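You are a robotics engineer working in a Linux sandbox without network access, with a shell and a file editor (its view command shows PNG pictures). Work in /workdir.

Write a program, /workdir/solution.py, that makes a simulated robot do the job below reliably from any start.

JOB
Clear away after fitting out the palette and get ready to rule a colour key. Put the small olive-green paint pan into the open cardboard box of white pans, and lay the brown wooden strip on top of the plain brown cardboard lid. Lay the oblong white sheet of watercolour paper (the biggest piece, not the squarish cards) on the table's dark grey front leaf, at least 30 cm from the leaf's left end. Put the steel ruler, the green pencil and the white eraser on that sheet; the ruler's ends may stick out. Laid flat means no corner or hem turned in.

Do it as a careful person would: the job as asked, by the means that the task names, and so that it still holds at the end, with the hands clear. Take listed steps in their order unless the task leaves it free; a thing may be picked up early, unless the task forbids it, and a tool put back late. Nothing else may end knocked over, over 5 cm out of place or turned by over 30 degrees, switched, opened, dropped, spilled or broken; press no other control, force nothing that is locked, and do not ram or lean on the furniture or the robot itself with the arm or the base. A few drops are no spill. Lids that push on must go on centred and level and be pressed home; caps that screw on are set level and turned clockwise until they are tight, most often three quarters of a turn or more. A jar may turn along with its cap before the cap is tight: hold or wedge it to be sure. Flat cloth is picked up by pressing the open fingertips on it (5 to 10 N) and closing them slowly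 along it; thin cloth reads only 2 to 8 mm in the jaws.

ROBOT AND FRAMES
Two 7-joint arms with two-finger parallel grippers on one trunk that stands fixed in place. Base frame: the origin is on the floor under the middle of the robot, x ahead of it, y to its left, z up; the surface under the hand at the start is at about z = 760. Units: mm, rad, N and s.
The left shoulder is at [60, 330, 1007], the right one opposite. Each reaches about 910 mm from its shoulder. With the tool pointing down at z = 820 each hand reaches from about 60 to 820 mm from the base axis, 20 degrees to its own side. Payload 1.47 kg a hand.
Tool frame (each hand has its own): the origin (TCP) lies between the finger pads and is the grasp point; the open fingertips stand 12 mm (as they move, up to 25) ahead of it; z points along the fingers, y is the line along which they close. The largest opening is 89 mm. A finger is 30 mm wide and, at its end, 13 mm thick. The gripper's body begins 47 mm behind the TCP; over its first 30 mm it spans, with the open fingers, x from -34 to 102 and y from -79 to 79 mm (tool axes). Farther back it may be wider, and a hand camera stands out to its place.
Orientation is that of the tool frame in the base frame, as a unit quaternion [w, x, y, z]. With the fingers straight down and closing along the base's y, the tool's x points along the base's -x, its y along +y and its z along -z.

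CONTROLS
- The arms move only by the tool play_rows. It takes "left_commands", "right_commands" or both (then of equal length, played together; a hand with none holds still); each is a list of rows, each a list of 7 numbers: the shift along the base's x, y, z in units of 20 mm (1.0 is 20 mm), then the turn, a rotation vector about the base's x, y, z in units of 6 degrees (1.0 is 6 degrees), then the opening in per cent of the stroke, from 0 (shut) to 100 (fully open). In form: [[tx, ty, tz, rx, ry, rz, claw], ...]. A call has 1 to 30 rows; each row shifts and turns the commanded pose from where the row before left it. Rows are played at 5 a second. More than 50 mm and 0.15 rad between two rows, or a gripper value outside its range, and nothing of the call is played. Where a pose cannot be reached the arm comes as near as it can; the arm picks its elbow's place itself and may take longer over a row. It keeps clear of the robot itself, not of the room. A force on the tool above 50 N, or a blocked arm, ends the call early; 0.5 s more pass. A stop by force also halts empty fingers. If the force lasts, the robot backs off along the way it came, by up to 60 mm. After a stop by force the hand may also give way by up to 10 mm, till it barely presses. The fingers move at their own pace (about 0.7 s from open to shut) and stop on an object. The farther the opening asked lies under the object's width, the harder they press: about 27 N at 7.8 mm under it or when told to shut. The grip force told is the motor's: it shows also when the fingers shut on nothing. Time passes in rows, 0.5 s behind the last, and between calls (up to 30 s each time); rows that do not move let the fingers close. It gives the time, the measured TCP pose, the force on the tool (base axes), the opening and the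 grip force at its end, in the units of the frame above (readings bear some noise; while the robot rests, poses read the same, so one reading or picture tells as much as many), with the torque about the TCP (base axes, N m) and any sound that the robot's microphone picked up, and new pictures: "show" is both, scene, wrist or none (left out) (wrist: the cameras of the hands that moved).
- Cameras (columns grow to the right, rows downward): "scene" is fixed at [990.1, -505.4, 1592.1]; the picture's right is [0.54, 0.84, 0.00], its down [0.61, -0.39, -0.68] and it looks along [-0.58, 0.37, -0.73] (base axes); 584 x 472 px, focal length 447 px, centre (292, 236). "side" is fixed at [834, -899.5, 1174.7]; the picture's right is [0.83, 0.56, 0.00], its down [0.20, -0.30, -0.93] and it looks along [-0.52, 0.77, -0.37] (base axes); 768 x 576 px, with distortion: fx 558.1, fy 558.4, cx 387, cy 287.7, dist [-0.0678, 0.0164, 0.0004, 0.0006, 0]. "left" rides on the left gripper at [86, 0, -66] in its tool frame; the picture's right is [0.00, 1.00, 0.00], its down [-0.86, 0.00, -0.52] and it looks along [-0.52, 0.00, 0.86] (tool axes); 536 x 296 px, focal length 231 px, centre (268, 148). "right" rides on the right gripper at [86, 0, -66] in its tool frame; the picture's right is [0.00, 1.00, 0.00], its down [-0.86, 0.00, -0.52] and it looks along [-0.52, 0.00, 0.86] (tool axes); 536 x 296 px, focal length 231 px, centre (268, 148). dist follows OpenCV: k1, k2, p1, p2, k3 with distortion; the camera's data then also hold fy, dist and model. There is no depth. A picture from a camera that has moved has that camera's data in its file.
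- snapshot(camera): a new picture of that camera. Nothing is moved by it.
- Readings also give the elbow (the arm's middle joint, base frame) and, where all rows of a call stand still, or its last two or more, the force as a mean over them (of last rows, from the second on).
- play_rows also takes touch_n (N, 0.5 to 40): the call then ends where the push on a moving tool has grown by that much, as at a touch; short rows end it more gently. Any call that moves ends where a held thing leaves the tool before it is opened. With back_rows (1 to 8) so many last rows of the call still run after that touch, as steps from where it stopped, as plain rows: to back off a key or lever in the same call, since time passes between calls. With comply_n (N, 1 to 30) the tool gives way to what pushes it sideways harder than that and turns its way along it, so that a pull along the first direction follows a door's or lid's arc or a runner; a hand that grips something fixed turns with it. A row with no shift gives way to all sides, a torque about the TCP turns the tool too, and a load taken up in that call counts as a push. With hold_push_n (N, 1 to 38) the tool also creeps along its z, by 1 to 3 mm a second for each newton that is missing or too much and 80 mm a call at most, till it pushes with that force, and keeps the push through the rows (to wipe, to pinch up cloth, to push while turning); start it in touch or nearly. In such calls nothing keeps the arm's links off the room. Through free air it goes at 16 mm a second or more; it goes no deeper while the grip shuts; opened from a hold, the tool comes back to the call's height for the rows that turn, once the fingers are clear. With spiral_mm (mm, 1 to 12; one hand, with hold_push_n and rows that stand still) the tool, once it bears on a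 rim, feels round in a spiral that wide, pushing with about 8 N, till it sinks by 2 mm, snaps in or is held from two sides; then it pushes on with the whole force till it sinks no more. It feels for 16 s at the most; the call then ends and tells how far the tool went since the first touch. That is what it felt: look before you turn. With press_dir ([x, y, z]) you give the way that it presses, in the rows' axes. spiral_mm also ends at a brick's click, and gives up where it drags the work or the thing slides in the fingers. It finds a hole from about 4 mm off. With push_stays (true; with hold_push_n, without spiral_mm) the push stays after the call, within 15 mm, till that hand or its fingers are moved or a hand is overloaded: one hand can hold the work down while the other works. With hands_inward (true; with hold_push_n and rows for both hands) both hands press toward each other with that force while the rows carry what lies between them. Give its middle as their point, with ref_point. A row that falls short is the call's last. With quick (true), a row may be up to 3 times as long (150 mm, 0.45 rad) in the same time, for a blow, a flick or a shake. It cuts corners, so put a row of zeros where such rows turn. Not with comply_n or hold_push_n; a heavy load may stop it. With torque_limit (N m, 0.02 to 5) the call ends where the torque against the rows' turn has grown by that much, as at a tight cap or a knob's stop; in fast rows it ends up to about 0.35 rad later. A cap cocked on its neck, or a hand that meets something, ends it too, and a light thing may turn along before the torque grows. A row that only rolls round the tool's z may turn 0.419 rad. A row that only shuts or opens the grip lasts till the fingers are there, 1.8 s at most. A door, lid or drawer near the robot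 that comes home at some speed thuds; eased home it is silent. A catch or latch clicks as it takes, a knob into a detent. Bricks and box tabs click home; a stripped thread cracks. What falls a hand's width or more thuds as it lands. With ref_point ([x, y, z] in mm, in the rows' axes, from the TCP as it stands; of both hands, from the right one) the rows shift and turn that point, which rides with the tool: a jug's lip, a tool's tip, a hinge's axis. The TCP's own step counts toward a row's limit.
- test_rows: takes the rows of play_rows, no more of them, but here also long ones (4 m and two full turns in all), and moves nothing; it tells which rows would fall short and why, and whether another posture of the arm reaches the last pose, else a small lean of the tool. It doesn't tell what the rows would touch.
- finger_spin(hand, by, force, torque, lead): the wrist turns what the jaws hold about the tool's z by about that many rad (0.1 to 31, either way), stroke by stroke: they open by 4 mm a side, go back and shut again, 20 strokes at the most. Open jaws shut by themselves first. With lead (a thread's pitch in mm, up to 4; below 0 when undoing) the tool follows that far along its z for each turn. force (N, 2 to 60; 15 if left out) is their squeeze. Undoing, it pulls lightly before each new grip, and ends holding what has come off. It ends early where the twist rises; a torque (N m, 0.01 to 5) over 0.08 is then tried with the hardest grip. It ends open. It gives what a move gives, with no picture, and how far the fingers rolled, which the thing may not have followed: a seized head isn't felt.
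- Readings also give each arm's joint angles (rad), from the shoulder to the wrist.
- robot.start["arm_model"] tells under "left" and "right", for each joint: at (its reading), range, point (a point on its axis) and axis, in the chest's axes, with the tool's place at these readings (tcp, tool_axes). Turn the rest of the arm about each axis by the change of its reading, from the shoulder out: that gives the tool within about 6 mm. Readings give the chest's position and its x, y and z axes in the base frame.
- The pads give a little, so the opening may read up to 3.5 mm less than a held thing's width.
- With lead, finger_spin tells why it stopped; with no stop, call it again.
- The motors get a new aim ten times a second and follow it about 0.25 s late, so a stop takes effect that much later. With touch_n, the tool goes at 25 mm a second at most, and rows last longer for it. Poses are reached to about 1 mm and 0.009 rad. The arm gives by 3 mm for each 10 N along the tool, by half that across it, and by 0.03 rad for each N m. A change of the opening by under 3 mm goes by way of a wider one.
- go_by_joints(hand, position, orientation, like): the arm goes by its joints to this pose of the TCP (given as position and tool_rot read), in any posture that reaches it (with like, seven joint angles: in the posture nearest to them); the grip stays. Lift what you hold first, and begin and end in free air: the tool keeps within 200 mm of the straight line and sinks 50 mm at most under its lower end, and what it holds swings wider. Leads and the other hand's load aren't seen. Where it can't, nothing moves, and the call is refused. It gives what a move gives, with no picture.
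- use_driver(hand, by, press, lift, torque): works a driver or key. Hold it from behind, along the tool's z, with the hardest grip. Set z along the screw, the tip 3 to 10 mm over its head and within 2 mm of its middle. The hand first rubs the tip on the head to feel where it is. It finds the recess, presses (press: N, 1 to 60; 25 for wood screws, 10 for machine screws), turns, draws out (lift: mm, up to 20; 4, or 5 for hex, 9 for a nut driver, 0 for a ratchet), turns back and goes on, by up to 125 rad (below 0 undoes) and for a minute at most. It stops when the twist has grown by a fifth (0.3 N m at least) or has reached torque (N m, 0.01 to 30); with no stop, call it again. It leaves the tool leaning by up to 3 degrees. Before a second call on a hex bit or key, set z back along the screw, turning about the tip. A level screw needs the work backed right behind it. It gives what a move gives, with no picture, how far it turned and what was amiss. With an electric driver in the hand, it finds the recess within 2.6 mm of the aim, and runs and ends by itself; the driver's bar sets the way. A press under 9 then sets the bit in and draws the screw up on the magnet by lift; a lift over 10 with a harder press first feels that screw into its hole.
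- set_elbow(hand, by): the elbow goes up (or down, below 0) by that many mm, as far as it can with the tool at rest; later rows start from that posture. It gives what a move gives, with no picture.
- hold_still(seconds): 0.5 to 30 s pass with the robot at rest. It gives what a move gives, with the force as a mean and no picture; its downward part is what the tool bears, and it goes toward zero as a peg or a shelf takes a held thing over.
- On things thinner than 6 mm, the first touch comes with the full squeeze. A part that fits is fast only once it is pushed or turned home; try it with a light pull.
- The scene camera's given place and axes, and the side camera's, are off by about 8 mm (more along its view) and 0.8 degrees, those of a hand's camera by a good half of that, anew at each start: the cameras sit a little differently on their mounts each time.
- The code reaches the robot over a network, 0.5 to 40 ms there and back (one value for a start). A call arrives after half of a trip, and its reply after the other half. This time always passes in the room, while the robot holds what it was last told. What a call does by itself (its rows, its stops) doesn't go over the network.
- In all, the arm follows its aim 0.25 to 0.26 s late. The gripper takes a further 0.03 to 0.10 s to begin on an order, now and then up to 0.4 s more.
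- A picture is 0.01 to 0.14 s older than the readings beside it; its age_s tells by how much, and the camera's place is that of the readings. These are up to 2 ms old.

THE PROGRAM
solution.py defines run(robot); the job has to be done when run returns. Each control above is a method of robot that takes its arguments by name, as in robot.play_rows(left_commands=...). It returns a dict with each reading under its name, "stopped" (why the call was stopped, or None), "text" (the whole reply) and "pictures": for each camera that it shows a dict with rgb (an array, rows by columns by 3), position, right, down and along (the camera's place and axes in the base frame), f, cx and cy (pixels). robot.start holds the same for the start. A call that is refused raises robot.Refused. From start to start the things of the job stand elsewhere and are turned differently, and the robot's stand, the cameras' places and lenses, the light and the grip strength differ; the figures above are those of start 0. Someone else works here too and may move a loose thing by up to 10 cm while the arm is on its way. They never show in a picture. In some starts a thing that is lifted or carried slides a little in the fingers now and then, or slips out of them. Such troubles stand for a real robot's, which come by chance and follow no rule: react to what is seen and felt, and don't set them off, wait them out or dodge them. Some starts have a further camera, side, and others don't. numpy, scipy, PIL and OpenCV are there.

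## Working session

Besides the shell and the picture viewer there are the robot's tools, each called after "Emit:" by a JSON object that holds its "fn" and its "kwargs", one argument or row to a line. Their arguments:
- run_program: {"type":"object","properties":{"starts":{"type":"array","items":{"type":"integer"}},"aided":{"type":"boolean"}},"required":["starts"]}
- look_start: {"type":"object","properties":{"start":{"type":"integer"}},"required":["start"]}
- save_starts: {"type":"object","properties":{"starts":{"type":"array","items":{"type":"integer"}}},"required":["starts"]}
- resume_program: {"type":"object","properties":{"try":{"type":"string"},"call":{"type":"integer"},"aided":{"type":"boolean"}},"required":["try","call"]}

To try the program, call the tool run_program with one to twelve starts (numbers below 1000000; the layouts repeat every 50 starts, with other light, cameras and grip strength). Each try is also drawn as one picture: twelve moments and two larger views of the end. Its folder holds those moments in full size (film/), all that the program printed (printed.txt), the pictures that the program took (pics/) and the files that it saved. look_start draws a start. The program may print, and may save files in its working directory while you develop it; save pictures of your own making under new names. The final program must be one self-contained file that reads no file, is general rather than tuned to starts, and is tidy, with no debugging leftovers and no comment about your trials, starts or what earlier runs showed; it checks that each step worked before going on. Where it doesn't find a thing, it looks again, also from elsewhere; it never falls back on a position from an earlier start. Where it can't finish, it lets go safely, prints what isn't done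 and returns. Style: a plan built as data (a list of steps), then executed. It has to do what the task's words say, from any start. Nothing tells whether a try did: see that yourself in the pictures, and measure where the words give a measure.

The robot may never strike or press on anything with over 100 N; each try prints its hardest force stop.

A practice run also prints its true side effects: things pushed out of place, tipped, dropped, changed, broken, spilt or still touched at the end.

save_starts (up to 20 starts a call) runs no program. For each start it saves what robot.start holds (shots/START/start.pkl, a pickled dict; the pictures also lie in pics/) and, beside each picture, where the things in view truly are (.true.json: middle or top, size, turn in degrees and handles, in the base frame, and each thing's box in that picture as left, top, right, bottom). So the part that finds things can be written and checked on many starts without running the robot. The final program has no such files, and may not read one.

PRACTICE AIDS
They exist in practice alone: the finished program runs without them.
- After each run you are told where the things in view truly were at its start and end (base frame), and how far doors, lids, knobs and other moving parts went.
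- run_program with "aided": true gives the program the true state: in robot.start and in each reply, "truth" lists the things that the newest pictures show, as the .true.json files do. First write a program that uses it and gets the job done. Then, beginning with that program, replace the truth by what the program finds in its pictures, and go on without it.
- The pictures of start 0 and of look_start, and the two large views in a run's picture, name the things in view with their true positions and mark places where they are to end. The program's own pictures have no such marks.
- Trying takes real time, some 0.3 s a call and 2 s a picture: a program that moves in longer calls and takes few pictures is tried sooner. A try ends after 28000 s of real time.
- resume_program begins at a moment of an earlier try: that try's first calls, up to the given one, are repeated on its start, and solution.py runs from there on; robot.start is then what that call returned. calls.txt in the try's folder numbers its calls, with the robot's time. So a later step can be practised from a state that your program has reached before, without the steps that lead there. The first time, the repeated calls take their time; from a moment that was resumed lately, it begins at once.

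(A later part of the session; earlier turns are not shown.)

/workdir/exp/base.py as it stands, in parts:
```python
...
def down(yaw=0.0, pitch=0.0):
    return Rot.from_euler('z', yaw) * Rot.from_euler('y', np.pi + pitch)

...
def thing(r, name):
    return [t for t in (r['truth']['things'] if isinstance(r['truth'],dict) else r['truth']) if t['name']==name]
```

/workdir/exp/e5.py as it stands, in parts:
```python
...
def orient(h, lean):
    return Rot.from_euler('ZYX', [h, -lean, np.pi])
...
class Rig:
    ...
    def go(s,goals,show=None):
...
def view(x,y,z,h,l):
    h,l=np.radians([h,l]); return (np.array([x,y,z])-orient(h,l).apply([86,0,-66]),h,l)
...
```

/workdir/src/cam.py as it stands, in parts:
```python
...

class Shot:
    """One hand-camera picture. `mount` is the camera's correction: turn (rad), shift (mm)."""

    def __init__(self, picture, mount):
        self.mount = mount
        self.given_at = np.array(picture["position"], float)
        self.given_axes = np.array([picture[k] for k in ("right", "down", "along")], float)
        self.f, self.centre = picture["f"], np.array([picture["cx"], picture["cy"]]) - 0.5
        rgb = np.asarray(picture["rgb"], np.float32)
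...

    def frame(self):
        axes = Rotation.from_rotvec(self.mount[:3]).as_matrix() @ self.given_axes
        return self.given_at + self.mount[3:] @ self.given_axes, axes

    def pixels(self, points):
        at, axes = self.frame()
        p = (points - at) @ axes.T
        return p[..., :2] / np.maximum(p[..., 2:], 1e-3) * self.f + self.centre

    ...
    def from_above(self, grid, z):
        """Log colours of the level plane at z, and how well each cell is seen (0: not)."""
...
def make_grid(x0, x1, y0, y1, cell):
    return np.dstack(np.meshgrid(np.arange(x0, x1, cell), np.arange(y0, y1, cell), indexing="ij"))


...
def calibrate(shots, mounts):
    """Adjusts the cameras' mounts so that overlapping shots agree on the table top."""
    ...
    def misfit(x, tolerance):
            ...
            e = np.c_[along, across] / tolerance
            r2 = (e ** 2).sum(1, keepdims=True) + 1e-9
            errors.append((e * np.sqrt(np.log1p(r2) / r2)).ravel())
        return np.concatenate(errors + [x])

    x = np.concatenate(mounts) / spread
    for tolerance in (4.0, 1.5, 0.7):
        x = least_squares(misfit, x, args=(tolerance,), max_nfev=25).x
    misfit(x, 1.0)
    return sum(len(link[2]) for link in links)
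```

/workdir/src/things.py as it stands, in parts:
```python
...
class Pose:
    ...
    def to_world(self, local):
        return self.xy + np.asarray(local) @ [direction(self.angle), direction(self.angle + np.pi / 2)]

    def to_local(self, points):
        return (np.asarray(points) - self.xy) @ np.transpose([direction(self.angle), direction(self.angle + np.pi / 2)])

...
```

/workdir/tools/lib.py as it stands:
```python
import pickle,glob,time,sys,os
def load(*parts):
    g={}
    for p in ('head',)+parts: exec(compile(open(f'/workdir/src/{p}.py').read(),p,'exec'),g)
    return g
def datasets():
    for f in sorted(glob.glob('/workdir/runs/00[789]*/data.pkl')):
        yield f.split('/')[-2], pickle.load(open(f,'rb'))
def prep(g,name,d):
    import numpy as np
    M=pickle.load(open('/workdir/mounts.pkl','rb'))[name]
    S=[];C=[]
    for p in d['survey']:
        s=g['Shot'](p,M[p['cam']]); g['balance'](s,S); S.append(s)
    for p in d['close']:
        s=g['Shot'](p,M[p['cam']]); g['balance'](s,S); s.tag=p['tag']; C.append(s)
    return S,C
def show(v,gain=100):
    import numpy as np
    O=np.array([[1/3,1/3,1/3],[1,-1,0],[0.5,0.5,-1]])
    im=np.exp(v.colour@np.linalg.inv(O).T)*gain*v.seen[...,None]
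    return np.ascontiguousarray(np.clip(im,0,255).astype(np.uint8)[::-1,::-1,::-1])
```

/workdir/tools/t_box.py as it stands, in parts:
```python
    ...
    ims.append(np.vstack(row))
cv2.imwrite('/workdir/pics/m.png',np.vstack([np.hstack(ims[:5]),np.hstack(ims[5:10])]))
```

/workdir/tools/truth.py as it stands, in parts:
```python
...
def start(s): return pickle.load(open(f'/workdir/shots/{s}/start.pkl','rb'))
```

```bash
cd /workdir && cat >> tools/t_reach.py <<'EOF'
    for n in('pan','wooden strip','steel ruler','pencil','eraser'):
        P,l,w=T[n]; r=[]
        offs=np.linspace(-1,1,9)*max(0,min(l/2-12,60))
        for o in offs:
            F=P.to_world([(o+a,sg*(w/2+b)) for a in(-15,0,15) for b in(0,) for sg in(1,-1)])
            r.append(min(np.linalg.norm(np.maximum(abs(Q.to_local(F))-(ql/2,qw/2),0),axis=1).min() for m,(Q,ql,qw) in T.items() if m!=n))
        if r[4]<32: print('     >>',s,n,np.round(r),'span',offs[-1])
EOF
python3 tools/t_reach.py | grep '>>'
cat > exp/e6.py <<'EOF'
exec(open('/workdir/exp/e5.py').read()) if 0 else None
EOF
python3 - <<'EOF'
src=open('/workdir/exp/e5.py').read().split('def run(')[0]
src+='''
def run(robot):
    G=Rig(robot); out={}
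    G.go({'left':view(480,330,1100,0,22),'right':view(450,-480,1100,0,10)})
    r=robot.test_rows(left_commands=[[0,0,-5,0,0,0,100]]); print(r)
    r=robot.test_rows(left_commands=[[0,0,-5,0,0,0,100],[30,0,0,0,0,0,100],[-30,0,0,0,0,0,100]]); print(r)
    r=robot.test_rows(left_commands=[[0,0,-5,0,0,0,100],[0,0,0,0,0,30,100],[0,0,0,0,0,20,100]]); print(r)
    r=robot.test_rows(left_commands=[[0,-35,0,0,0,0,100]]); print(r)
    for hd in (0,45,90,135,180,-45,-90,-135,-180):
        line=''
        for x in (220,250,280,310):
          for le in (0,15):
            p=np.array(G.r['left_position']); h=np.radians(hd); rows=[];R=orient(0,np.radians(22))
            for i in range(1,7):
                R1=orient(h*i/6,np.radians(22+(le-22)*i/6)); rows.append([*((np.array([x,330,860])-p)/120),*((R1*R.inv()).as_rotvec(degrees=True)/6),100.]); R=R1
            rows.append([0,0,-75/20,0,0,0,100])
            r=robot.test_rows(left_commands=[[float(v) for v in q] for q in rows]); line+=' %d/%d:%s'%(x,le,'ok' if 'short' not in r['text'] or 'no row' in r['text'].lower() else 'X')
        print(hd,line)
    G.go({'left':view(760,200,900,0,22)})
    for mm in (89,70,50,40,30,22,15,7,0):
        r=robot.play_rows(left_commands=[[0]*6+[mm/.89]]*3,show='wrist'); out[mm]=(r['left_opening'],r['pictures']['left'])
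    print({k:v for k,v in r.items() if k!='pictures'}, r['pictures']['left'].keys())
    pickle.dump(out,open('f.pkl','wb'))
'''
open('/workdir/solution.py','w').write(src)
EOF
```

```text
     >> 2 steel ruler [24. 23. 22. 21. 20. 19. 18. 17. 16.] span 60.0
     >> 2 eraser [17. 16. 16. 17. 17. 16. 17. 18. 21.] span 19.0
     >> 4 wooden strip [30. 41. 48. 40. 31. 24. 21. 22. 21.] span 42.0
     >> 7 steel ruler [23. 24. 25. 26. 27. 28. 29. 30. 31.] span 60.0
     >> 8 eraser [35. 33. 32. 30. 29. 27. 26. 24. 23.] span 19.0
     >> 10 steel ruler [16. 15. 13. 12. 10.  9.  8.  8.  8.] span 60.0
     >> 12 wooden strip [12. 14. 17. 19. 21. 24. 26. 28. 31.] span 42.0
     >> 17 wooden strip [16. 16. 18. 21. 24. 27. 31. 34. 37.] span 42.0
     >> 20 wooden strip [12. 11. 16. 23. 29. 36. 43. 50. 56.] span 42.0
     >> 21 wooden strip [25. 23. 22. 22. 23. 22. 26. 32. 40.] span 42.0
     >> 22 wooden strip [17. 17. 18. 17. 19. 21. 23. 25. 27.] span 42.0
     >> 22 steel ruler [19. 19. 19. 20. 21. 28. 41. 54. 68.] span 60.0
     >> 23 steel ruler [29. 28. 27. 25. 24. 23. 23. 23. 24.] span 60.0
     >> 26 wooden strip [29. 29. 30. 29. 32. 37. 45. 53. 61.] span 42.0
     >> 27 pencil [22. 24. 26. 28. 30. 33. 35. 37. 43.] span 60.0
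     >> 28 wooden strip [17. 13. 15. 14. 13. 16. 24. 33. 43.] span 42.0
```

Emit:
{"fn": "run_program", "kwargs": {
  "starts": [0]
}}

```text
start 0: the program ran to its end; ended at 21 s after 87 calls; force stops 0; side effects: none; picture: runs/010_start0/film.png
truly, at the start (base frame, mm): full pan middle [394.0, -537.0, 765.0], turned 43.0 degrees; cardboard box middle [585.0, -336.0, 779.0], turned -177.0 degrees; wooden strip middle [589.0, -223.0, 767.0], turned 17.0 degrees; cardboard box lid middle [644.0, -117.0, 772.0], turned 101.0 degrees; watercolour paper sheet middle [695.0, 200.0, 760.0]; table front leaf top [391.0, -150.0, 760.0], turned -90.0 degrees; steel ruler middle [560.0, 200.0, 761.0], turned -90.0 degrees; pencil middle [392.0, 413.0, 764.0], turned -104.0 degrees; eraser middle [355.0, 125.0, 766.0], turned -74.0 degrees; full pan middle [554.0, -307.0, 789.0], turned -84.0 degrees; half pan middle [550.0, -295.0, 779.0], turned -86.0 degrees; half pan middle [569.0, -292.0, 779.0], turned -86.0 degrees; full pan middle [548.0, -303.0, 769.0], turned -178.0 degrees; full pan middle [560.0, -319.0, 779.0], turned -176.0 degrees; full pan middle [597.0, -294.0, 789.0], turned -85.0 degrees; full pan middle [594.0, -292.0, 779.0], turned -86.0 degrees
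truly, at the end (base frame, mm): full pan middle [394.0, -537.0, 765.0], turned 43.0 degrees; cardboard box middle [585.0, -336.0, 779.0], turned -177.0 degrees; wooden strip middle [589.0, -223.0, 767.0], turned 17.0 degrees; cardboard box lid middle [644.0, -117.0, 772.0], turned 101.0 degrees; watercolour paper sheet middle [695.0, 200.0, 760.0]; table front leaf top [391.0, -150.0, 760.0], turned -90.0 degrees; steel ruler middle [560.0, 200.0, 761.0], turned -90.0 degrees; pencil middle [392.0, 413.0, 764.0], turned -104.0 degrees; eraser middle [355.0, 125.0, 766.0], turned -74.0 degrees; round brush middle [795.0, 268.0, 764.0], turned -88.0 degrees; flat brush middle [831.0, 274.0, 764.0], turned -92.0 degrees; fine brush middle [861.0, 278.0, 763.0], turned -86.0 degrees; paper tin lid middle [851.0, -7.0, 781.0], turned to -0.0 degrees (shut 0.0, open 150.0); paper tin middle [851.0, -6.0, 770.0], turned -53.0 degrees; square watercolour card middle [868.0, -3.0, 783.0]; small watercolour card middle [866.0, -16.0, 784.0]
truly, parts that move: paper tin lid turns from 0 (shut) to 150 (open) degrees: -0 at the start, -0 to -0 on the way, -0 at the end
ok 280/15:X 310/0:ok 310/15:ok
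90  220/0:X 220/15:X 250/0:ok 250/15:ok 280/0:ok 280/15:ok 310/0:ok 310/15:ok
135  220/0:X 220/15:ok 250/0:X 250/15:ok 280/0:ok 280/15:ok 310/0:ok 310/15:ok
180  220/0:X 220/15:ok 250/0:X 250/15:ok 280/0:ok 280/15:ok 310/0:ok 310/15:ok
-45  220/0:X 220/15:X 250/0:ok 250/15:X 280/0:ok 280/15:X 310/0:ok 310/15:ok
-90  220/0:X 220/15:X 250/0:ok 250/15:ok 280/0:ok 280/15:ok 310/0:ok 310/15:ok
-135  220/0:X 220/15:ok 250/0:ok 250/15:ok 280/0:ok 280/15:ok 310/0:ok 310/15:ok
-180  220/0:X 220/15:ok 250/0:ok 250/15:ok 280/0:ok 280/15:ok 310/0:ok 310/15:ok
{'stopped': None, 'text': "t: 20.7\nleft_position: [702.0, 200.4, 807.8]\nleft_tool_rot: [0.0, 0.982, -0.001, 0.191]\nleft_contact_force: [-0.4, 0.6, 1.6]\nleft_mean force: [-0.23, -0.14, -0.2]\nleft_ft_torque: [-0.01, 0.01, 0.01]\nleft_opening: 0.0\nleft_finger_force: 22.0\nleft_joint angles: [0.07, 0.618, 0.141, 1.803, -0.407, 0.374, 0.522]\nleft_elbow: [271.0, 307.7, 1215.1]\nright_position: [379.8, -482.0, 1018.6]\nright_tool_rot: [0.002, 0.996, 0.0, 0.088]\nright_contact_force: [0.5, 0.2, -0.5]\nright_mean force: [-0.07, -0.01, 0.02]\nright_ft_torque: [0.03, 0.03, 0.01]\nright_opening: 88.6\nright_finger_force: 0.0\nright_joint angles: [0.23, -0.681, -0.576, 2.433, -0.339, 1.147, -0.15]\nright_elbow: [-78.3, -392.9, 1262.5]\nleft joints allow a turn about the tool's z of: [4.014, -3.491]\nchest position: [0.0, -0.0, 1007.1]\nchest axes: [[1.0, 0.0, 0.0], [0.0, 1.0, 0.0], [0.0, 0.0, 1.0]]", 't': 20.7, 'left_position': [702.0, 200.4, 807.8], 'left_tool_rot': [0.0, 0.982, -0.001, 0.191], 'left_contact_force': [-0.4, 0.6, 1.6], 'left_mean force': [-0.23, -0.14, -0.2], 'left_ft_torque': [-0.01, 0.01, 0.01], 'left_opening': 0.0, 'left_finger_force': 22.0, 'left_joint angles': [0.07, 0.618, 0.141, 1.803, -0.407, 0.374, 0.522], 'left_elbow':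 [271.0, 307.7, 1215.1], 'right_position': [379.8, -482.0, 1018.6], 'right_tool_rot': [0.002, 0.996, 0.0, 0.088], 'right_contact_force': [0.5, 0.2, -0.5], 'right_mean force': [-0.07, -0.01, 0.02], 'right_ft_torque': [0.03, 0.03, 0.01], 'right_opening': 88.6, 'right_finger_force': 0.0, 'right_joint angles': [0.23, -0.681, -0.576, 2.433, -0.339, 1.147, -0.15], 'right_elbow': [-78.3, -392.9, 1262.5], "left joints allow a turn about the tool's z of": [4.014, -3.491], 'chest position': [0.0, -0.0, 1007.1], 'chest axes': [[1.0, 0.0, 0.0], [0.0, 1.0, 0.0], [0.0, 0.0, 1.0]]} dict_keys(['position', 'right', 'down', 'along', 'f', 'cx', 'cy', 'age_s', 'rgb'])
```

```bash
cd /workdir && head -9 runs/010_start0/printed.txt | cut -c1-900; cat > tools/t_fing.py <<'EOF'
from lib import *
import numpy as np, cv2
d=pickle.load(open('/workdir/runs/010_start0/f.pkl','rb'))
ims=[]
for mm,(o,p) in d.items():
    im=np.ascontiguousarray(p['rgb'][...,::-1]); cv2.putText(im,str(o),(5,20),0,.7,(0,0,255),2); ims.append(im)
cv2.imwrite('/workdir/pics/m.png',np.vstack([np.hstack(ims[i:i+3]) for i in(0,3,6)]))
EOF
python3 tools/t_fing.py
```

```text
{'stopped': None, 'text': 'every row is in reach', 'every row is in reach': '', 'pictures': {}}
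{'stopped': None, 'text': 'left hand would fall short: row 2, 3 (row 2: the arm is stretched; short by 159.0 mm and 0.0 rad; another posture of the arm reaches the last pose)', 'left hand would fall short': 'row 2, 3 (row 2: the arm is stretched; short by 159.0 mm and 0.0 rad; another posture of the arm reaches the last pose)', 'pictures': {}}
{'stopped': None, 'text': 'left hand would fall short: row 3 (row 3: joint 7 at its end (1 is at the shoulder); short by 0.0 mm and 0.942 rad; another posture of the arm reaches the last pose)', 'left hand would fall short': 'row 3 (row 3: joint 7 at its end (1 is at the shoulder); short by 0.0 mm and 0.942 rad; another posture of the arm reaches the last pose)', 'pictures': {}}
{'stopped': None, 'text': 'left hand would fall short: row 1 (row 1: the arm is stretched; short by 68.0 mm and 0.0 rad; no clear posture reaches the last pose from here; it does with the tool turned by [-0.349, -0.367, -0.14] rad about the base axes)', 'left hand would fall short': 'row 1 (row 1: the arm is stretched; short by 68.0 mm and 0.0 rad; no clear posture reaches the last pose from here; it does with the tool turned by [-0.349, -0.367, -0.14] rad about the base axes)', 'pictures': {}}
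0  220/0:X 220/15:X 250/0:ok 250/15:X 280/0:ok 280/15:X 310/0:ok 310/15:ok
45  220/0:X 220/15:X 250/0:ok 250/15:X 280/0:ok 280/15:X 310/0:ok 310/15:ok
90  220/0:X 220/15:X 250/0:ok 250/15:ok 280/0:ok 280/15:ok 310/0:ok 310/15:ok
135  220/0:X 220/15:ok 250/0:X 250/15:ok 280/0:ok 280/15:ok 310/0:ok 310/15:ok
180  220/0:X 220/15:ok 250/0:X 250/15:ok 280/0:ok 280/15:ok 310/0:ok 310/15:ok
```

View /workdir/pics/m.png

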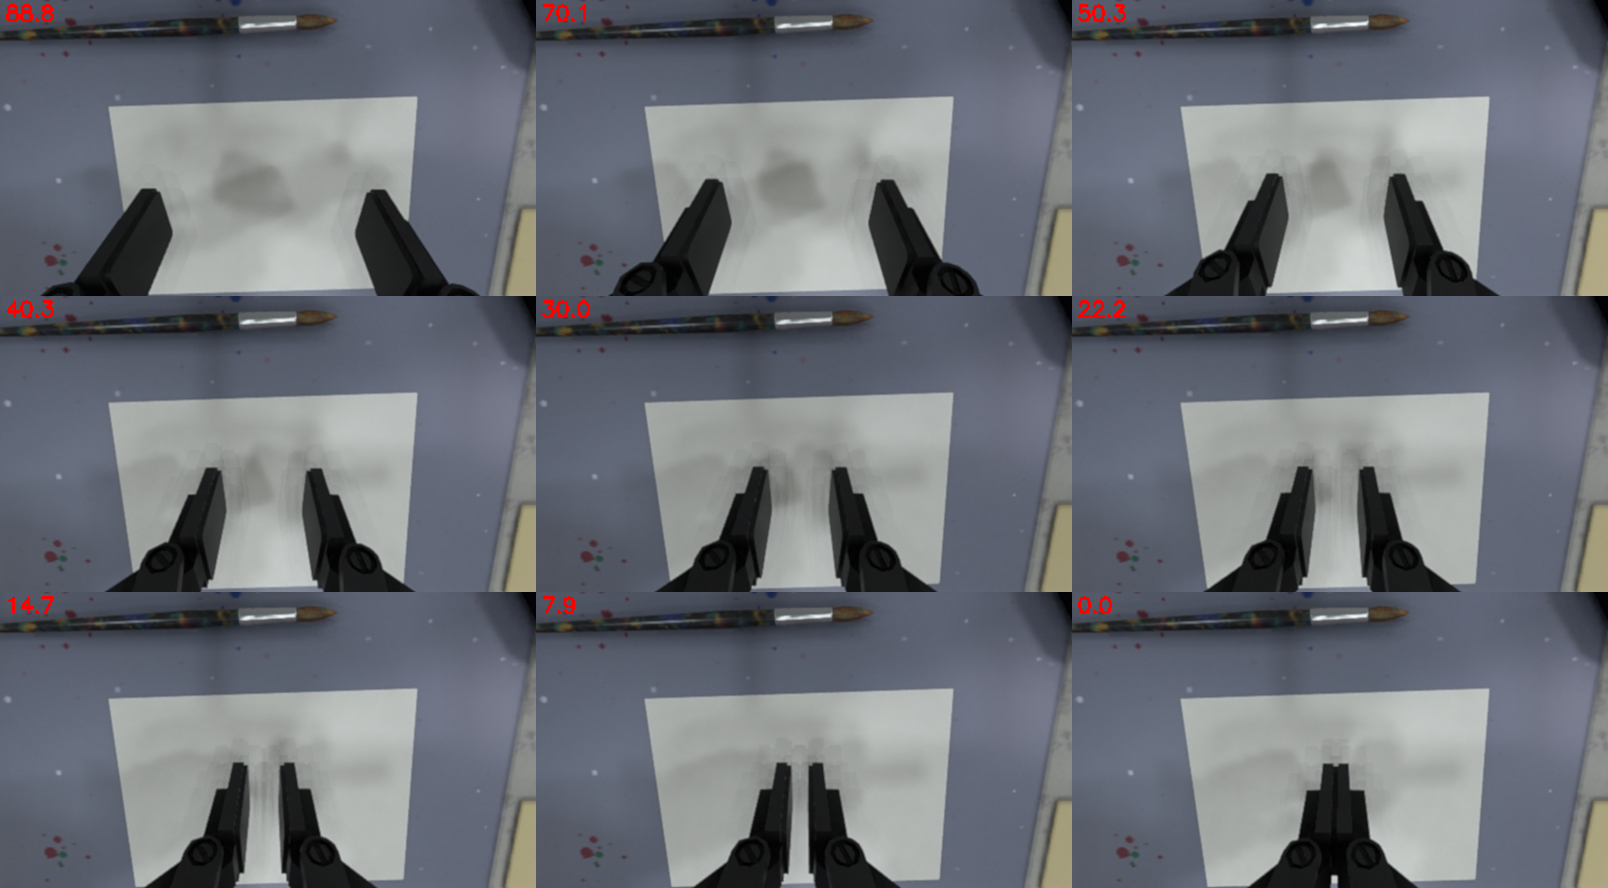

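```bash
cd /workdir && python3 - <<'EOF'
import pickle,numpy as np
for s in range(0,30,3):
    d=pickle.load(open(f'shots/{s}/start.pkl','rb'))
    print(s,d['left_position'],d['left_tool_rot'],d['left_joint angles'][-1],d['right_position'],d['right_tool_rot'],d['right_joint angles'][-1],d['chest position'])
print(d.keys())
for k in('left','right'):
    m=d['arm_model'][k]; print(k,m.keys() if isinstance(m,dict) else type(m))
    J=m['joints'] if 'joints' in m else m
    for j in (J if isinstance(J,list) else J.values()): print('  ',j)
EOF
```

```text
0 [440.7, 141.1, 1021.2] [0.0, 0.0, 1.0, 0.0] -2.646 [418.5, -197.6, 1038.1] [0.0, 0.0, 1.0, 0.0] -2.423 [0.0, -0.0, 1007.1]
3 [450.2, 107.3, 1028.9] [0.0, 0.0, 1.0, 0.0] -2.62 [432.6, -307.9, 1027.3] [0.0, 0.0, 1.0, 0.0] -2.672 [-0.0, -0.0, 1007.0]
6 [378.6, 100.8, 1100.1] [0.0, 0.0, 1.0, 0.0] -2.459 [421.2, -192.2, 1069.0] [0.001, 0.0, 1.0, 0.0] -2.428 [-0.1, 0.1, 1006.9]
9 [384.4, 74.3, 1062.2] [0.0, 0.0, 1.0, 0.0] -2.47 [405.0, -223.6, 1068.6] [0.0, 0.0, 1.0, 0.0] -2.428 [0.2, 0.1, 1007.1]
12 [402.9, 227.6, 1083.4] [0.001, 0.0, 1.0, 0.0] -2.363 [379.9, -94.7, 1075.3] [0.0, 0.0, 1.0, 0.0] -2.463 [0.0, 0.2, 1006.9]
15 [443.6, 131.5, 1059.8] [0.0, 0.0, 1.0, 0.0] -2.602 [499.5, -280.5, 1026.9] [0.0, 0.0, 1.0, 0.0] -2.848 [-0.0, 0.2, 1007.0]
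18 [424.9, 182.8, 1054.9] [0.0, 0.0, 1.0, 0.0] -2.688 [352.1, -171.1, 1094.4] [0.0, 0.0, 1.0, 0.0] -2.407 [-0.0, -0.0, 1006.8]
21 [435.5, 156.5, 1072.4] [0.0, 0.0, 1.0, 0.0] -2.662 [412.7, -209.3, 1021.1] [0.0, 0.0, 1.0, 0.0] -2.414 [-0.0, -0.1, 1007.0]
24 [431.9, 166.7, 1054.6] [0.0, 0.0, 1.0, 0.0] -2.672 [416.8, -200.9, 1016.0] [0.0, 0.0, 1.0, 0.0] -2.417 [-0.1, -0.0, 1007.2]
27 [409.0, 216.7, 1079.7] [0.0, 0.0, 1.0, 0.0] -2.728 [437.7, -150.8, 1021.6] [0.0, 0.0, 1.0, 0.0] -2.466 [-0.1, -0.0, 1007.0]
dict_keys(['stopped', 'text', 't', 'left_position', 'left_tool_rot', 'left_contact_force', 'left_ft_torque', 'left_opening', 'left_finger_force', 'left_joint angles', 'left_elbow', 'right_position', 'right_tool_rot', 'right_contact_force', 'right_ft_torque', 'right_opening', 'right_finger_force', 'right_joint angles', 'right_elbow', 'chest position', 'chest axes', 'pictures', 'arm_model'])
left dict_keys(['at', 'range', 'point', 'axis', 'slides', 'tcp', 'tool_axes'])
   [0.64525, -0.39392, -0.26546, 2.09073, -0.10175, 1.43326, -2.72847]
   [[-3.05433, 3.05433], [-2.02458, 2.05949], [-3.05433, 3.05433], [-0.05236, 3.15905], [-3.05433, 3.05433], [-1.65806, 3.10669], [-3.05433, 3.05433]]
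   [[60.0, 330.0, 0.0], [60.0, 330.0, 0.0], [-29.9, 397.6, 270.6], [15.8, 380.5, 290.0], [339.3, 247.2, 319.4], [339.3, 247.2, 319.4], [408.9, 216.7, 222.4]]
   [[0.0, 0.0, -1.0], [0.6013, 0.799, 0.0], [0.3067, -0.2308, -0.9234], [0.3868, 0.9167, -0.1007], [-0.9071, 0.3978, 0.1372], [0.4016, 0.9158, -0.0001], [0.0, 0.0, 1.0]]
   [False, False, False, False, False, False, False]
   [408.9, 216.7, 72.6]
   [[-1.0, 0.0001, 0.0], [0.0001, 1.0, 0.0], [0.0, 0.0, -1.0]]
right dict_keys(['at', 'range', 'point', 'axis', 'slides', 'tcp', 'tool_axes'])
   [1.45316, -0.33982, -0.88558, 2.09056, -0.27262, 1.28142, -2.46528]
   [[-3.05433, 3.05433], [-2.02458, 2.05949], [-3.05433, 3.05433], [-0.05236, 3.15905], [-3.05433, 3.05433], [-1.65806, 3.10669], [-3.05433, 3.05433]]
   [[60.0, -330.0, 0.0], [60.0, -330.0, 0.0], [48.5, -427.0, 276.2], [92.6, -400.6, 287.3], [378.3, -198.2, 261.2], [378.3, -198.2, 261.2], [437.6, -150.6, 164.2]]
   [[0.0, 0.0, 1.0], [-0.9931, 0.1173, 0.0], [-0.0391, -0.331, 0.9428], [-0.5428, 0.7992, 0.2581], [0.7476, 0.5998, -0.2853], [-0.6258, 0.78, 0.0], [0.0001, 0.0, -1.0]]
   [False, False, False, False, False, False, False]
   [437.6, -150.6, 14.4]
   [[-1.0, 0.0001, -0.0001], [0.0001, 1.0, 0.0], [0.0001, 0.0, -1.0]]
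```

```bash
cd /workdir && cat > src/head.py <<'EOF'
"""Clears away after fitting out the palette and sets up a sheet for ruling a colour key.

The hand cameras survey the table; each thing is then looked at from straight above before it is
handled, and each step of PLAN is checked by eye before the next. Units: mm, rad, N; base frame.
"""
import itertools
from dataclasses import dataclass, replace

import cv2
import numpy as np
from scipy.optimize import least_squares
from scipy.spatial.transform import Rotation

TABLE_Z = 760.0
TABLE_BOUNDS = (230, 960, -820, 900)     # x and y range in which the table is looked for


class Trouble(Exception):
    """A step did not go as meant; it can be tried again."""
EOF
cat > src/things.py <<'EOF'
# ------------------------------------------------------------------ things and places

@dataclass(frozen=True)
class Kind:
    """What a thing is like. Colours are (lightness, redness, yellowness) over the leaf's."""
    name: str
    length: float
    width: float
    height: float
    colour: tuple
    spread: tuple
    filling: tuple = None     # colour and spread of what an open box holds
    bands: tuple = None       # (place along it, step in redness) where its colour changes
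    tip_gap: float = 2.0      # how far above its foot the fingertips are when they grip it
    least_lean: float = 0.0   # a very thin thing is gripped with the corners of leaning fingers

    @property
    def size(self):
        return np.array([self.length, self.width])

    @property
    def look_from(self):
        """The least distance from which a hand camera sees all of it between the fingers."""
        return max(150.0, (np.linalg.norm(self.size) / 2 + 10) / 0.46)


LEAF = Kind("front leaf", 1500, 256, 0, (0.0, 0.0, 0.0), (0.25, 0.04, 0.04))
PAN = Kind("olive pan", 30, 19, 10, (-0.1, -0.05, 0.31), (0.55, 0.07, 0.11))
BOX = Kind("box of pans", 112, 98, 34, (-0.4, 0.14, 0.33), (0.7, 0.11, 0.17),
           filling=((0.1, 0.0, 0.06), (0.7, 0.07, 0.1)))
STRIP = Kind("wooden strip", 108, 15, 10, (-0.05, 0.21, 0.57), (0.45, 0.08, 0.12))
LID = Kind("cardboard lid", 118, 104, 20, (0.1, 0.12, 0.31), (0.35, 0.06, 0.08))
SHEET = Kind("sheet", 180, 125, 0.5, (0.72, 0.02, 0.09), (0.3, 0.05, 0.06))
RULER = Kind("ruler", 315, 30, 2, (0.6, -0.01, 0.025), (0.28, 0.05, 0.055), tip_gap=-1.5, least_lean=0.26)
PENCIL = Kind("pencil", 173, 7.5, 5, (-0.2, -0.48, 0.24), (0.7, 0.26, 0.18), tip_gap=0.3,
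              bands=((-86.7, 1.0), (-76.2, -1.0), (-63.0, -1.0), (70.3, 1.5)))
ERASER = Kind("eraser", 62, 22, 12, (0.7, 0.02, 0.08), (0.32, 0.06, 0.08), tip_gap=3.0)
THINGS = (BOX, LID, SHEET, RULER, STRIP, PENCIL, ERASER, PAN)


def direction(angle):
    return np.array([np.cos(angle), np.sin(angle)])


def wrap(angle, period=2 * np.pi):
    return (angle + period / 2) % period - period / 2


@dataclass(frozen=True)
class Pose:
    """Where an oblong lies: its middle, the way of its long axis and the level of its foot."""
    x: float
    y: float
    angle: float
    z: float = TABLE_Z

    @property
    def xy(self):
        return np.array([self.x, self.y])

    @property
    def axes(self):
        return np.array([direction(self.angle), direction(self.angle + np.pi / 2)])

    def to_world(self, local):
        return self.xy + np.asarray(local) @ self.axes

    def offset(self, along=0.0, across=0.0, turn=0.0, up=0.0):
        return Pose(*self.to_world([along, across]), self.angle + turn, self.z + up)

    def corners(self, size):
        return self.to_world(np.array([(1, 1), (-1, 1), (-1, -1), (1, -1)]) * size / 2)

    def points(self, size, spacing=8):
        """Points all over an oblong of that size."""
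        ticks = [np.linspace(-side / 2, side / 2, int(side / spacing) + 2) for side in size]
        return self.to_world(np.dstack(np.meshgrid(*ticks)).reshape(-1, 2))

    def gap(self, size, points):
        """How far each point lies outside an oblong of that size (below 0: inside it)."""
        beyond = abs((np.asarray(points) - self.xy) @ self.axes.T) - np.asarray(size) / 2
        return np.linalg.norm(np.maximum(beyond, 0), axis=-1) + np.minimum(beyond.max(-1), 0)
EOF
python3 - <<'EOF'
s=open('/workdir/src/cam.py').read()
a=s.index('class Shot'); b=s.index('    def frame')
s='''# ------------------------------------------------------------------ pictures

class Shot:
    """One hand-camera picture.

    `mount` is the camera's correction: a turn and a shift. `hidden` lists the corner points of
    whatever stands in the way of the view: the fingers and their load.
    """

    def __init__(self, picture, mount, hidden):
        self.mount = mount
        self.given_at = np.array(picture["position"], float)
        self.given_axes = np.array([picture[k] for k in ("right", "down", "along")], float)
        self.f, self.centre = picture["f"], np.array([picture["cx"], picture["cy"]]) - 0.5
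        self.log = np.log(np.asarray(picture["rgb"], np.float32) + 6)
        self.leaf_colour = None
        clear = np.ones(self.log.shape[:2], np.float32)
        for corners in hidden:
            cv2.fillConvexPoly(clear, cv2.convexHull(np.int32(self.pixels(corners).clip(-9999, 9999))), 0)
        self.clear = cv2.erode(clear, np.ones((11, 11)))

'''+s[b:]
s=s.replace("    misfit(x, 1.0)\n    return sum(len(link[2]) for link in links)\n","    misfit(x, 1.0)\n")
open('/workdir/src/cam.py','w').write(s)
EOF
cat > src/see.py <<'EOF'
class ColourChart:
    """A coarse map of the table's colours, by which each shot's exposure and cast are told."""

    def __init__(self):
        self.grid = make_grid(280, 960, -720, 720, 5.0)
        self.colour = np.full((*self.grid.shape[:2], 3), np.nan)

    def balance(self, shot):
        """Gives the shot the colour that the leaf has in it, and notes what is new on the table."""
        colour, weight = shot.from_above(self.grid, TABLE_Z)
        usable = (weight > 0) & (colour.max(2) < np.log(250))
        shared = usable & ~np.isnan(self.colour[..., 0])
        if shared.sum() > 50:
            shot.leaf_colour = np.median((colour - self.colour)[shared], 0)
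        else:
            nearest = usable & (abs(self.grid[..., 0] - 440) < 60)
            shot.leaf_colour = np.median(colour[nearest] if nearest.any() else shot.log.reshape(-1, 3), 0)
        colour = colour - shot.leaf_colour
        new = usable & ~(abs(colour - self.colour).max(2) < 0.35)
        self.colour[new] = colour[new]


class TopView:
    """Shots merged into one map of a level plane, in (lightness, redness, yellowness)."""

    OPPONENT = np.float32([[1 / 3, 1 / 3, 1 / 3], [1, -1, 0], [0.5, 0.5, -1]])

    def __init__(self, shots, z, bounds, cell):
        self.grid, self.cell = make_grid(*bounds, cell), cell
        total = np.zeros((*self.grid.shape[:2], 3), np.float32)
        weights = np.zeros(self.grid.shape[:2], np.float32)
        for shot in shots:
            colour, weight = shot.from_above(self.grid, z)
            total += (colour - shot.leaf_colour) * weight[..., None] ** 2
            weights += weight ** 2
        self.seen = weights > 0
        self.colour = (total / np.maximum(weights, 1e-9)[..., None]) @ self.OPPONENT.T


def around(pose, radius):
    return pose.x - radius, pose.x + radius, pose.y - radius, pose.y + radius
EOF
cat > src/find.py <<'EOF'
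# ------------------------------------------------------------------ finding things

def likeness(colours, mean, spread):
    d2 = (((colours - np.float32(mean)) / np.float32(spread)) ** 2).sum(-1)
    return 1 / (1 + (d2 / 1.5) ** 2)


class Matcher:
    """Scores how well an oblong of one kind fits a top view. Poses are rows of (x, y, angle)."""

    def __init__(self, view, kind):
        self.view, self.kind = view, kind
        body = kind.bands[-1][0] - kind.bands[-2][0] if kind.bands else kind.length
        self.half = np.array([body, kind.width]) / 2
        rim = likeness(view.colour, kind.colour, kind.spread)
        inner = likeness(view.colour, *kind.filling) if kind.filling else rim
        self.layers = np.dstack([view.colour * np.float32([1, 2, 2]), rim])
        self.cover = np.dstack([inner * view.seen, view.seen]).astype(np.float32)

    def sample(self, image, poses, local):
        c, s = np.cos(poses[:, 2:]), np.sin(poses[:, 2:])
        x, y = ((poses[:, :2] - self.view.grid[0, 0]) / self.view.cell).T[..., None]
        u, v = local.T / self.view.cell
        return cv2.remap(image, np.float32(y + u * s + v * c), np.float32(x + u * c - v * s), cv2.INTER_LINEAR)

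    def fill(self, poses):
        """The likeness of the oblong's inside, and the share of it that is in view."""
        span = self.half - min(10, self.half[1] * 0.55)
        local = np.array([(u, v) for u in np.linspace(-1, 1, 9) for v in (-1, 0, 1)]) * span
        like, seen = self.sample(self.cover, poses, local).mean(1).T
        return like / (seen + 1e-3), seen

    def edges(self, poses, reach, count):
        """At `count` points a side: how well the outline parts the kind's colour from another."""
        along = np.linspace(-0.85, 0.85, count)
        normals = np.repeat([(1, 0), (-1, 0), (0, 1), (0, -1)], count, axis=0)
        points = (normals + np.tile(along, 4)[:, None] * (normals == 0)) * self.half
        inner, outer = points - normals * np.minimum(reach, self.half * 0.6), points + normals * reach
        inside, outside = (self.sample(self.layers, poses, p) for p in (inner, outer))
        seen = np.minimum(*(self.sample(self.cover, poses, p)[..., 1] for p in (inner, outer))) > 0.99
        step = np.linalg.norm(inside[..., :3] - outside[..., :3], axis=-1)
        edge = step / (step + 0.15) * (0.3 + 0.7 * inside[..., 3])
        if self.kind.colour[0] < 0.5:     # only white things are met on their own colour
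            edge *= 1 - 0.7 * outside[..., 3]
        return np.where(seen, edge, np.nan)

    def score(self, poses, reach, count):
        scores = []
        for part in np.array_split(poses, len(poses) // 20000 + 1):
            like, seen = self.fill(part)
            sides = np.nan_to_num(self.edges(part, reach, count), nan=0.2).reshape(-1, 4, count).mean(2)
            scores.append(like * np.exp(np.log(sides + 0.02).mean(1)) * np.minimum(1, seen / 0.7))
        return np.concatenate(scores)

    def refine(self, pose):
        steps = np.array(list(itertools.product(range(-2, 3), repeat=3))) / (1, 1, self.half.max())
        for size, reach in ((2.5, 4.0), (1.2, 2.5), (0.6, 2.0), (0.3, 2.0)):
            for _ in range(4):
                trials = pose + steps * size
                scores = self.score(trials, reach, 16)
                if scores.max() <= scores[len(steps) // 2]:
                    break
                pose = trials[scores.argmax()]
        return float(self.score(pose[None], 3.0, 16)[0]), self.by_bands(pose) if self.kind.bands else pose

    def by_bands(self, pose):
        """The pose of the whole of a banded thing, from that of its body."""
        shifts = np.arange(-20, 20, 0.25)
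        tries = np.array([(*(pose[:2] + shift * direction(pose[2])), pose[2] + flip)
                          for flip in (0, np.pi) for shift in shifts])
        strip = np.array([(u, v) for u in (0.5, 1.5, 2.5, 3.5) for v in (-1.5, 0, 1.5)])

        def redness(place, way):
            return self.sample(self.layers, tries, strip * way + (place, 0))[..., 1].mean(1)

        return tries[sum(step * (redness(at, 1) - redness(at, -1)) for at, step in self.kind.bands).argmax()]

    def search(self, allowed):
        """The best fits whose middles lie in the allowed cells, as (score, pose), best first."""
        step = float(np.clip(self.half[1] / 2, 3, 6))
        every = max(1, round(step / self.view.cell))
        size = max(1, round(self.half[1] / self.view.cell))
        likely = (cv2.blur(self.cover[..., 0], (size, size)) > 0.25) & allowed
        if self.kind.filling:
            likely &= cv2.blur(self.layers[..., 3] * self.view.seen, (3 * size, 3 * size)) > 0.02
        spots = self.view.grid[::every, ::every][likely[::every, ::every]]
        if not len(spots):
            return []
        angles = np.arange(0, np.pi, min(0.26, 1.3 * step / np.linalg.norm(self.half)))
        poses = np.c_[np.repeat(spots, len(angles), axis=0), np.tile(angles, len(spots))]
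        scores = self.score(poses, step, 4)
        fits = []
        while len(fits) < 6 and scores.max() > 0.03:
            best = poses[scores.argmax()]
            fits.append(self.refine(best))
            close = np.linalg.norm(poses[:, :2] - best[:2], axis=1) < 4 * step
            scores[close & (abs(wrap(poses[:, 2] - best[2], np.pi)) < 0.5)] = 0
        return sorted(fits, key=lambda fit: -fit[0])


def find_leaf(shots):
    """The leaf's pose, with its long axis pointing to the robot's left."""
    view = TopView(shots, TABLE_Z, TABLE_BOUNDS, 1.5)
    matcher = Matcher(view, LEAF)
    window = tuple(int(side / view.cell) for side in LEAF.size)
    cover = cv2.blur(matcher.cover[..., 0], window, borderType=cv2.BORDER_CONSTANT)
    x, y = view.grid[np.unravel_index(cover.argmax(), cover.shape)]
    poses = np.array([(x + dx, y + dy, np.pi / 2 + turn) for dx in range(-40, 41, 4)
                      for dy in range(-80, 81, 4) for turn in np.arange(-0.06, 0.061, 0.006)])
    score, pose = matcher.refine(poses[matcher.score(poses, 5.0, 16).argmax()])
    if score < 0.15:
        raise Trouble("the front leaf is not to be seen")
    return Pose(*pose)


def outline_in(shot, kind, pose):
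    """How plainly the shot shows each point of the thing's outline there (NaN: hidden)."""
    view = TopView([shot], pose.z + kind.height, around(pose, kind.length / 2 + kind.width / 2 + 10), 1.0)
    return Matcher(view, kind).edges(np.array([(pose.x, pose.y, pose.angle)]), 3.5, 16)[0]


def high_parts(shots, kind, pose, above):
    """The points of what a box holds that stand higher than the level `above`, by parallax."""
    grid = make_grid(*around(pose, kind.length * 0.7), 0.8)
    levels = np.arange(pose.z + 2, pose.z + kind.height + 3, 2.0)
    misfits = []
    for z in levels:
        greys = [shot.from_above(grid, z)[0].mean(2) for shot in shots]
        details = [grey - cv2.GaussianBlur(grey, (0, 0), 5) for grey in greys]
        misfits.append(cv2.GaussianBlur(np.var(details, axis=0), (0, 0), 3))
    misfits = np.array(misfits)
    high = misfits[levels > above + 3].min(0) + 0.001 < 0.6 * misfits[levels < above].min(0)
    high = cv2.morphologyEx(np.uint8(high), cv2.MORPH_OPEN, np.ones((4, 4))) > 0
    return grid[high & (pose.gap(kind.size, grid) < 0)]
EOF
cat > src/hand.py <<'EOF'
# ------------------------------------------------------------------ the hands

OPEN = 89.0                                   # the widest opening
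FINGER = np.array([30.0, 13.0])               # a finger's width and thickness
CAMERA_IN_TOOL = np.array([86.0, 0.0, -66.0])
TRAVEL_Z = TABLE_Z + 76                       # of the tool's centre: clears all that lies about
TOUCH = 3.0                                   # the push that counts as a touch
GIVE = 1.0                                    # how far the arm gives under that push


def fingertip(opening):
    """How far the fingertips stand ahead of the tool's centre."""
    return float(np.interp(opening, (0, 15, 30, 40, 50, 70, 89), (24.3, 25.5, 25, 24.1, 23, 18.7, 12.3)))


@dataclass(frozen=True)
class Station:
    """A pose of the tool: its centre, the way to its camera's side and its fingers' lean that way."""
    x: float
    y: float
    z: float
    heading: float
    lean: float

    @staticmethod
    def of_camera(x, y, z, heading, lean):
        turned = Station(0, 0, 0, heading, lean).rotation.apply(CAMERA_IN_TOOL)
        return Station(*(np.array([x, y, z]) - turned), heading, lean)

    @staticmethod
    def touching(spot, heading, lean, opening):
        """The station at which the fingertips touch a surface on both sides of the spot."""
        drop = fingertip(opening) * np.cos(lean) + FINGER[0] / 2 * np.sin(lean)
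        return Station(spot.x, spot.y, spot.z + drop, heading, lean)

    @property
    def at(self):
        return np.array([self.x, self.y, self.z])

    @property
    def rotation(self):
        return Rotation.from_euler("ZYX", [self.heading, -self.lean, np.pi])

    def raised(self, by):
        return replace(self, z=self.z + by)

    def lifted(self):
        return replace(self, z=max(self.z, TRAVEL_Z))

    def carried(self, origin, target, turn):
        """Where the tool is once it has taken a thing from origin to target, turning it so."""
        local = origin.axes @ (self.at[:2] - origin.xy)
        x, y = replace(target, angle=origin.angle + turn).to_world(local)
        return Station(x, y, self.z + target.z - origin.z, self.heading + turn, self.lean)


class Hand:
    """One arm with its gripper and camera."""

    def __init__(self, robot, side):
        self.robot, self.side, self.reading = robot, side, robot.start
        self.shoulder = np.add(robot.start["chest position"], robot.start["arm_model"][side]["point"][0])
        self.mount = np.zeros(6)
        self.grip = OPEN
        self.load = None       # the kind that is held, and its middle's offset along the heading
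        self.heading = self.bearing(self.read("position"))

    def read(self, name):
        return self.reading[f"{self.side}_{name}"]

    def bearing(self, point):
        return np.arctan2(point[1] - self.shoulder[1], point[0] - self.shoulder[0])

    def natural(self, heading, point):
        """Of the headings a full turn apart, that which twists the wrist least at this point."""
        return self.bearing(point) + wrap(heading - self.bearing(point))

    def strain(self, station):
        """A cost that grows as the station nears the limits of the arm's reach or the wrist's turn."""
        fingers = np.append(np.sin(station.lean) * direction(station.heading), -np.cos(station.lean))
        wrist = station.at - 247 * fingers - self.shoulder
        along = wrist @ fingers
        stretch = np.hypot(along, np.linalg.norm(wrist - along * fingers) - 76)
        twist = abs(station.heading - self.bearing(station.at))
        return ((max(0, stretch - 580) / 25) ** 2 + (max(0, 220 - stretch) / 40) ** 2 + stretch / 1000
                + (max(0, twist - 1.9) / 0.4) ** 2 + twist / 10)

    @property
    def rotation(self):
        return Rotation.from_quat(np.roll(self.read("tool_rot"), -1))

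    def here(self):
        x, y, z = self.rotation.apply([1, 0, 0])
        self.heading += wrap(np.arctan2(y, x) - self.heading)
        return Station(*self.read("position"), self.heading, np.arcsin(z))

    def row(self, shift=(0, 0, 0), turn=(0, 0, 0)):
        return [float(v) for v in (*np.divide(shift, 20), *np.degrees(turn) / 6, self.grip / OPEN * 100)]

    def rows(self, stations, step=40.0, turn=0.13):
        """Rows that lead through the stations in straight lines."""
        rows, last, rotation = [], self.here(), self.rotation
        for goal in stations:
            swing = np.array([goal.heading - last.heading, goal.lean - last.lean])
            count = int(np.ceil(max(np.linalg.norm(goal.at - last.at) / step, np.linalg.norm(swing) / turn)))
            for i in range(1, count + 1):
                after = Station(0, 0, 0, *(swing * i / count + (last.heading, last.lean))).rotation
                rows.append(self.row((goal.at - last.at) / count, (after * rotation.inv()).as_rotvec()))
                rotation = after
            last = goal
        return rows

    def route(self, goal, start=None):
        """The stations on the way to the goal: up, across and down."""
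        return [(start or self.here()).lifted(), goal.lifted(), goal]

    def reaches(self, stations):
        for turn in (0.6, 1.5):
            rows = self.rows(stations, step=2000, turn=turn)
            if len(rows) <= 30:
                return "fall short" not in self.robot.test_rows(**{f"{self.side}_commands": rows})["text"]
        return False

    def play(self, rows, **options):
        """Plays the rows; returns why they were stopped, if they were."""
        for first in range(0, len(rows), 30):
            part = rows[first:first + 30]
            self.reading = self.robot.play_rows(**{f"{self.side}_commands": part}, **options)
            if self.reading["stopped"]:
                break
            self.heading += sum(np.radians(row[5] * 6) for row in part)
        self.here()
        if self.load and not self.holds(self.load[0]):
            kind, self.load = self.load[0], None
            raise Trouble(f"the {kind.name} is not in the fingers")
        return self.reading["stopped"]

    def go(self, stations, exact=False):
        pace = (25.0, 0.1) if self.load else (40.0, 0.13)
        for _ in range(3 if exact else 1):
            stopped = self.play(self.rows(stations, *pace) + [self.row()] * 2)
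            if stopped:
                raise Trouble(f"the {self.side} arm was stopped: {stopped}")
            stations = stations[-1:]
            miss = np.linalg.norm(self.here().at - stations[0].at)
            if miss < 0.5:
                return
        if exact and miss > 2.5:
            raise Trouble(f"the {self.side} arm fell short")

    def rise(self):
        self.go([self.here().lifted()])

    def feel_down(self, z, beyond):
        """Lowers the tool till it touches; returns how far above z that was (None: no touch)."""
        far = max(0.0, self.here().z - z - 8)
        near = self.here().z - far - z + beyond
        rows = [self.row((0, 0, -length / count)) for length, step in ((far, 4.0), (near, 1.5))
                for count in [int(np.ceil(length / step))] for _ in range(count)]
        return self.here().z - z if self.play(rows + [self.row()], touch_n=TOUCH) else None

    def set_grip(self, opening, rows=1):
        moves = []
        for self.grip in np.linspace(self.grip, np.clip(opening, 0, OPEN), rows + 1)[1:]:
            moves.append(self.row())
        self.play(moves + [self.row()] * 2)

    def holds(self, kind):
        return -4 < self.read("opening") - kind.width < 2.5 and self.read("finger_force") > 5

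    def shot(self, reading=None):
        """The hand camera's picture in that reading, or a new one."""
        pictures = (reading or self.robot.snapshot(camera=self.side))["pictures"]
        half, tip = self.read("opening") / 2, fingertip(self.read("opening"))
        finger = np.array([(x, half + y, tip + z) for x in (-15, 15)
                           for y, z in ((-1, 0), (7, 0), (14, -17), (28, -60), (-2, -60))])
        hidden = [self.rotation.apply(finger * (1, side, 1)) + self.read("position") for side in (1, -1)]
        if self.load:
            kind, offset = self.load
            here = self.here()
            corners = Pose(here.x, here.y, here.heading).offset(offset).corners(kind.size + (16, 8))
            hidden.append(np.array([(*xy, here.z - 22 + z) for xy in corners for z in (-10, kind.height + 4)]))
        return Shot(pictures[self.side], self.mount, hidden)
EOF
cat > src/bench.py <<'EOF'
# ------------------------------------------------------------------ what is known of the table

# Camera places (x, y, z, heading, lean) of the left and the right hand that together see the table.
SURVEY = (((500, 540, 1140, 0, 0.38), (500, -520, 1140, 0, 0.38)),
          ((720, 330, 1110, 0, 0.54), (720, -400, 1110, 0, 0.54)),
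          ((620, 90, 1060, -1.22, 0.49), (480, -220, 1140, 0, 0.38)),
          ((480, 230, 1140, 0, 0.38), (700, -150, 1060, 1.22, 0.49)))
REST = {"left": Station(380, 500, 1020, 0, 0.17), "right": Station(380, -500, 1020, 0, 0.17)}
SURE, LIKELY = 0.4, 0.2       # scores of a fit that is believed, and of one worth a closer look


class Bench:
    """The two hands, and where they last saw each thing."""

    def __init__(self, robot):
        self.robot = robot
        self.hands = [Hand(robot, side) for side in ("left", "right")]
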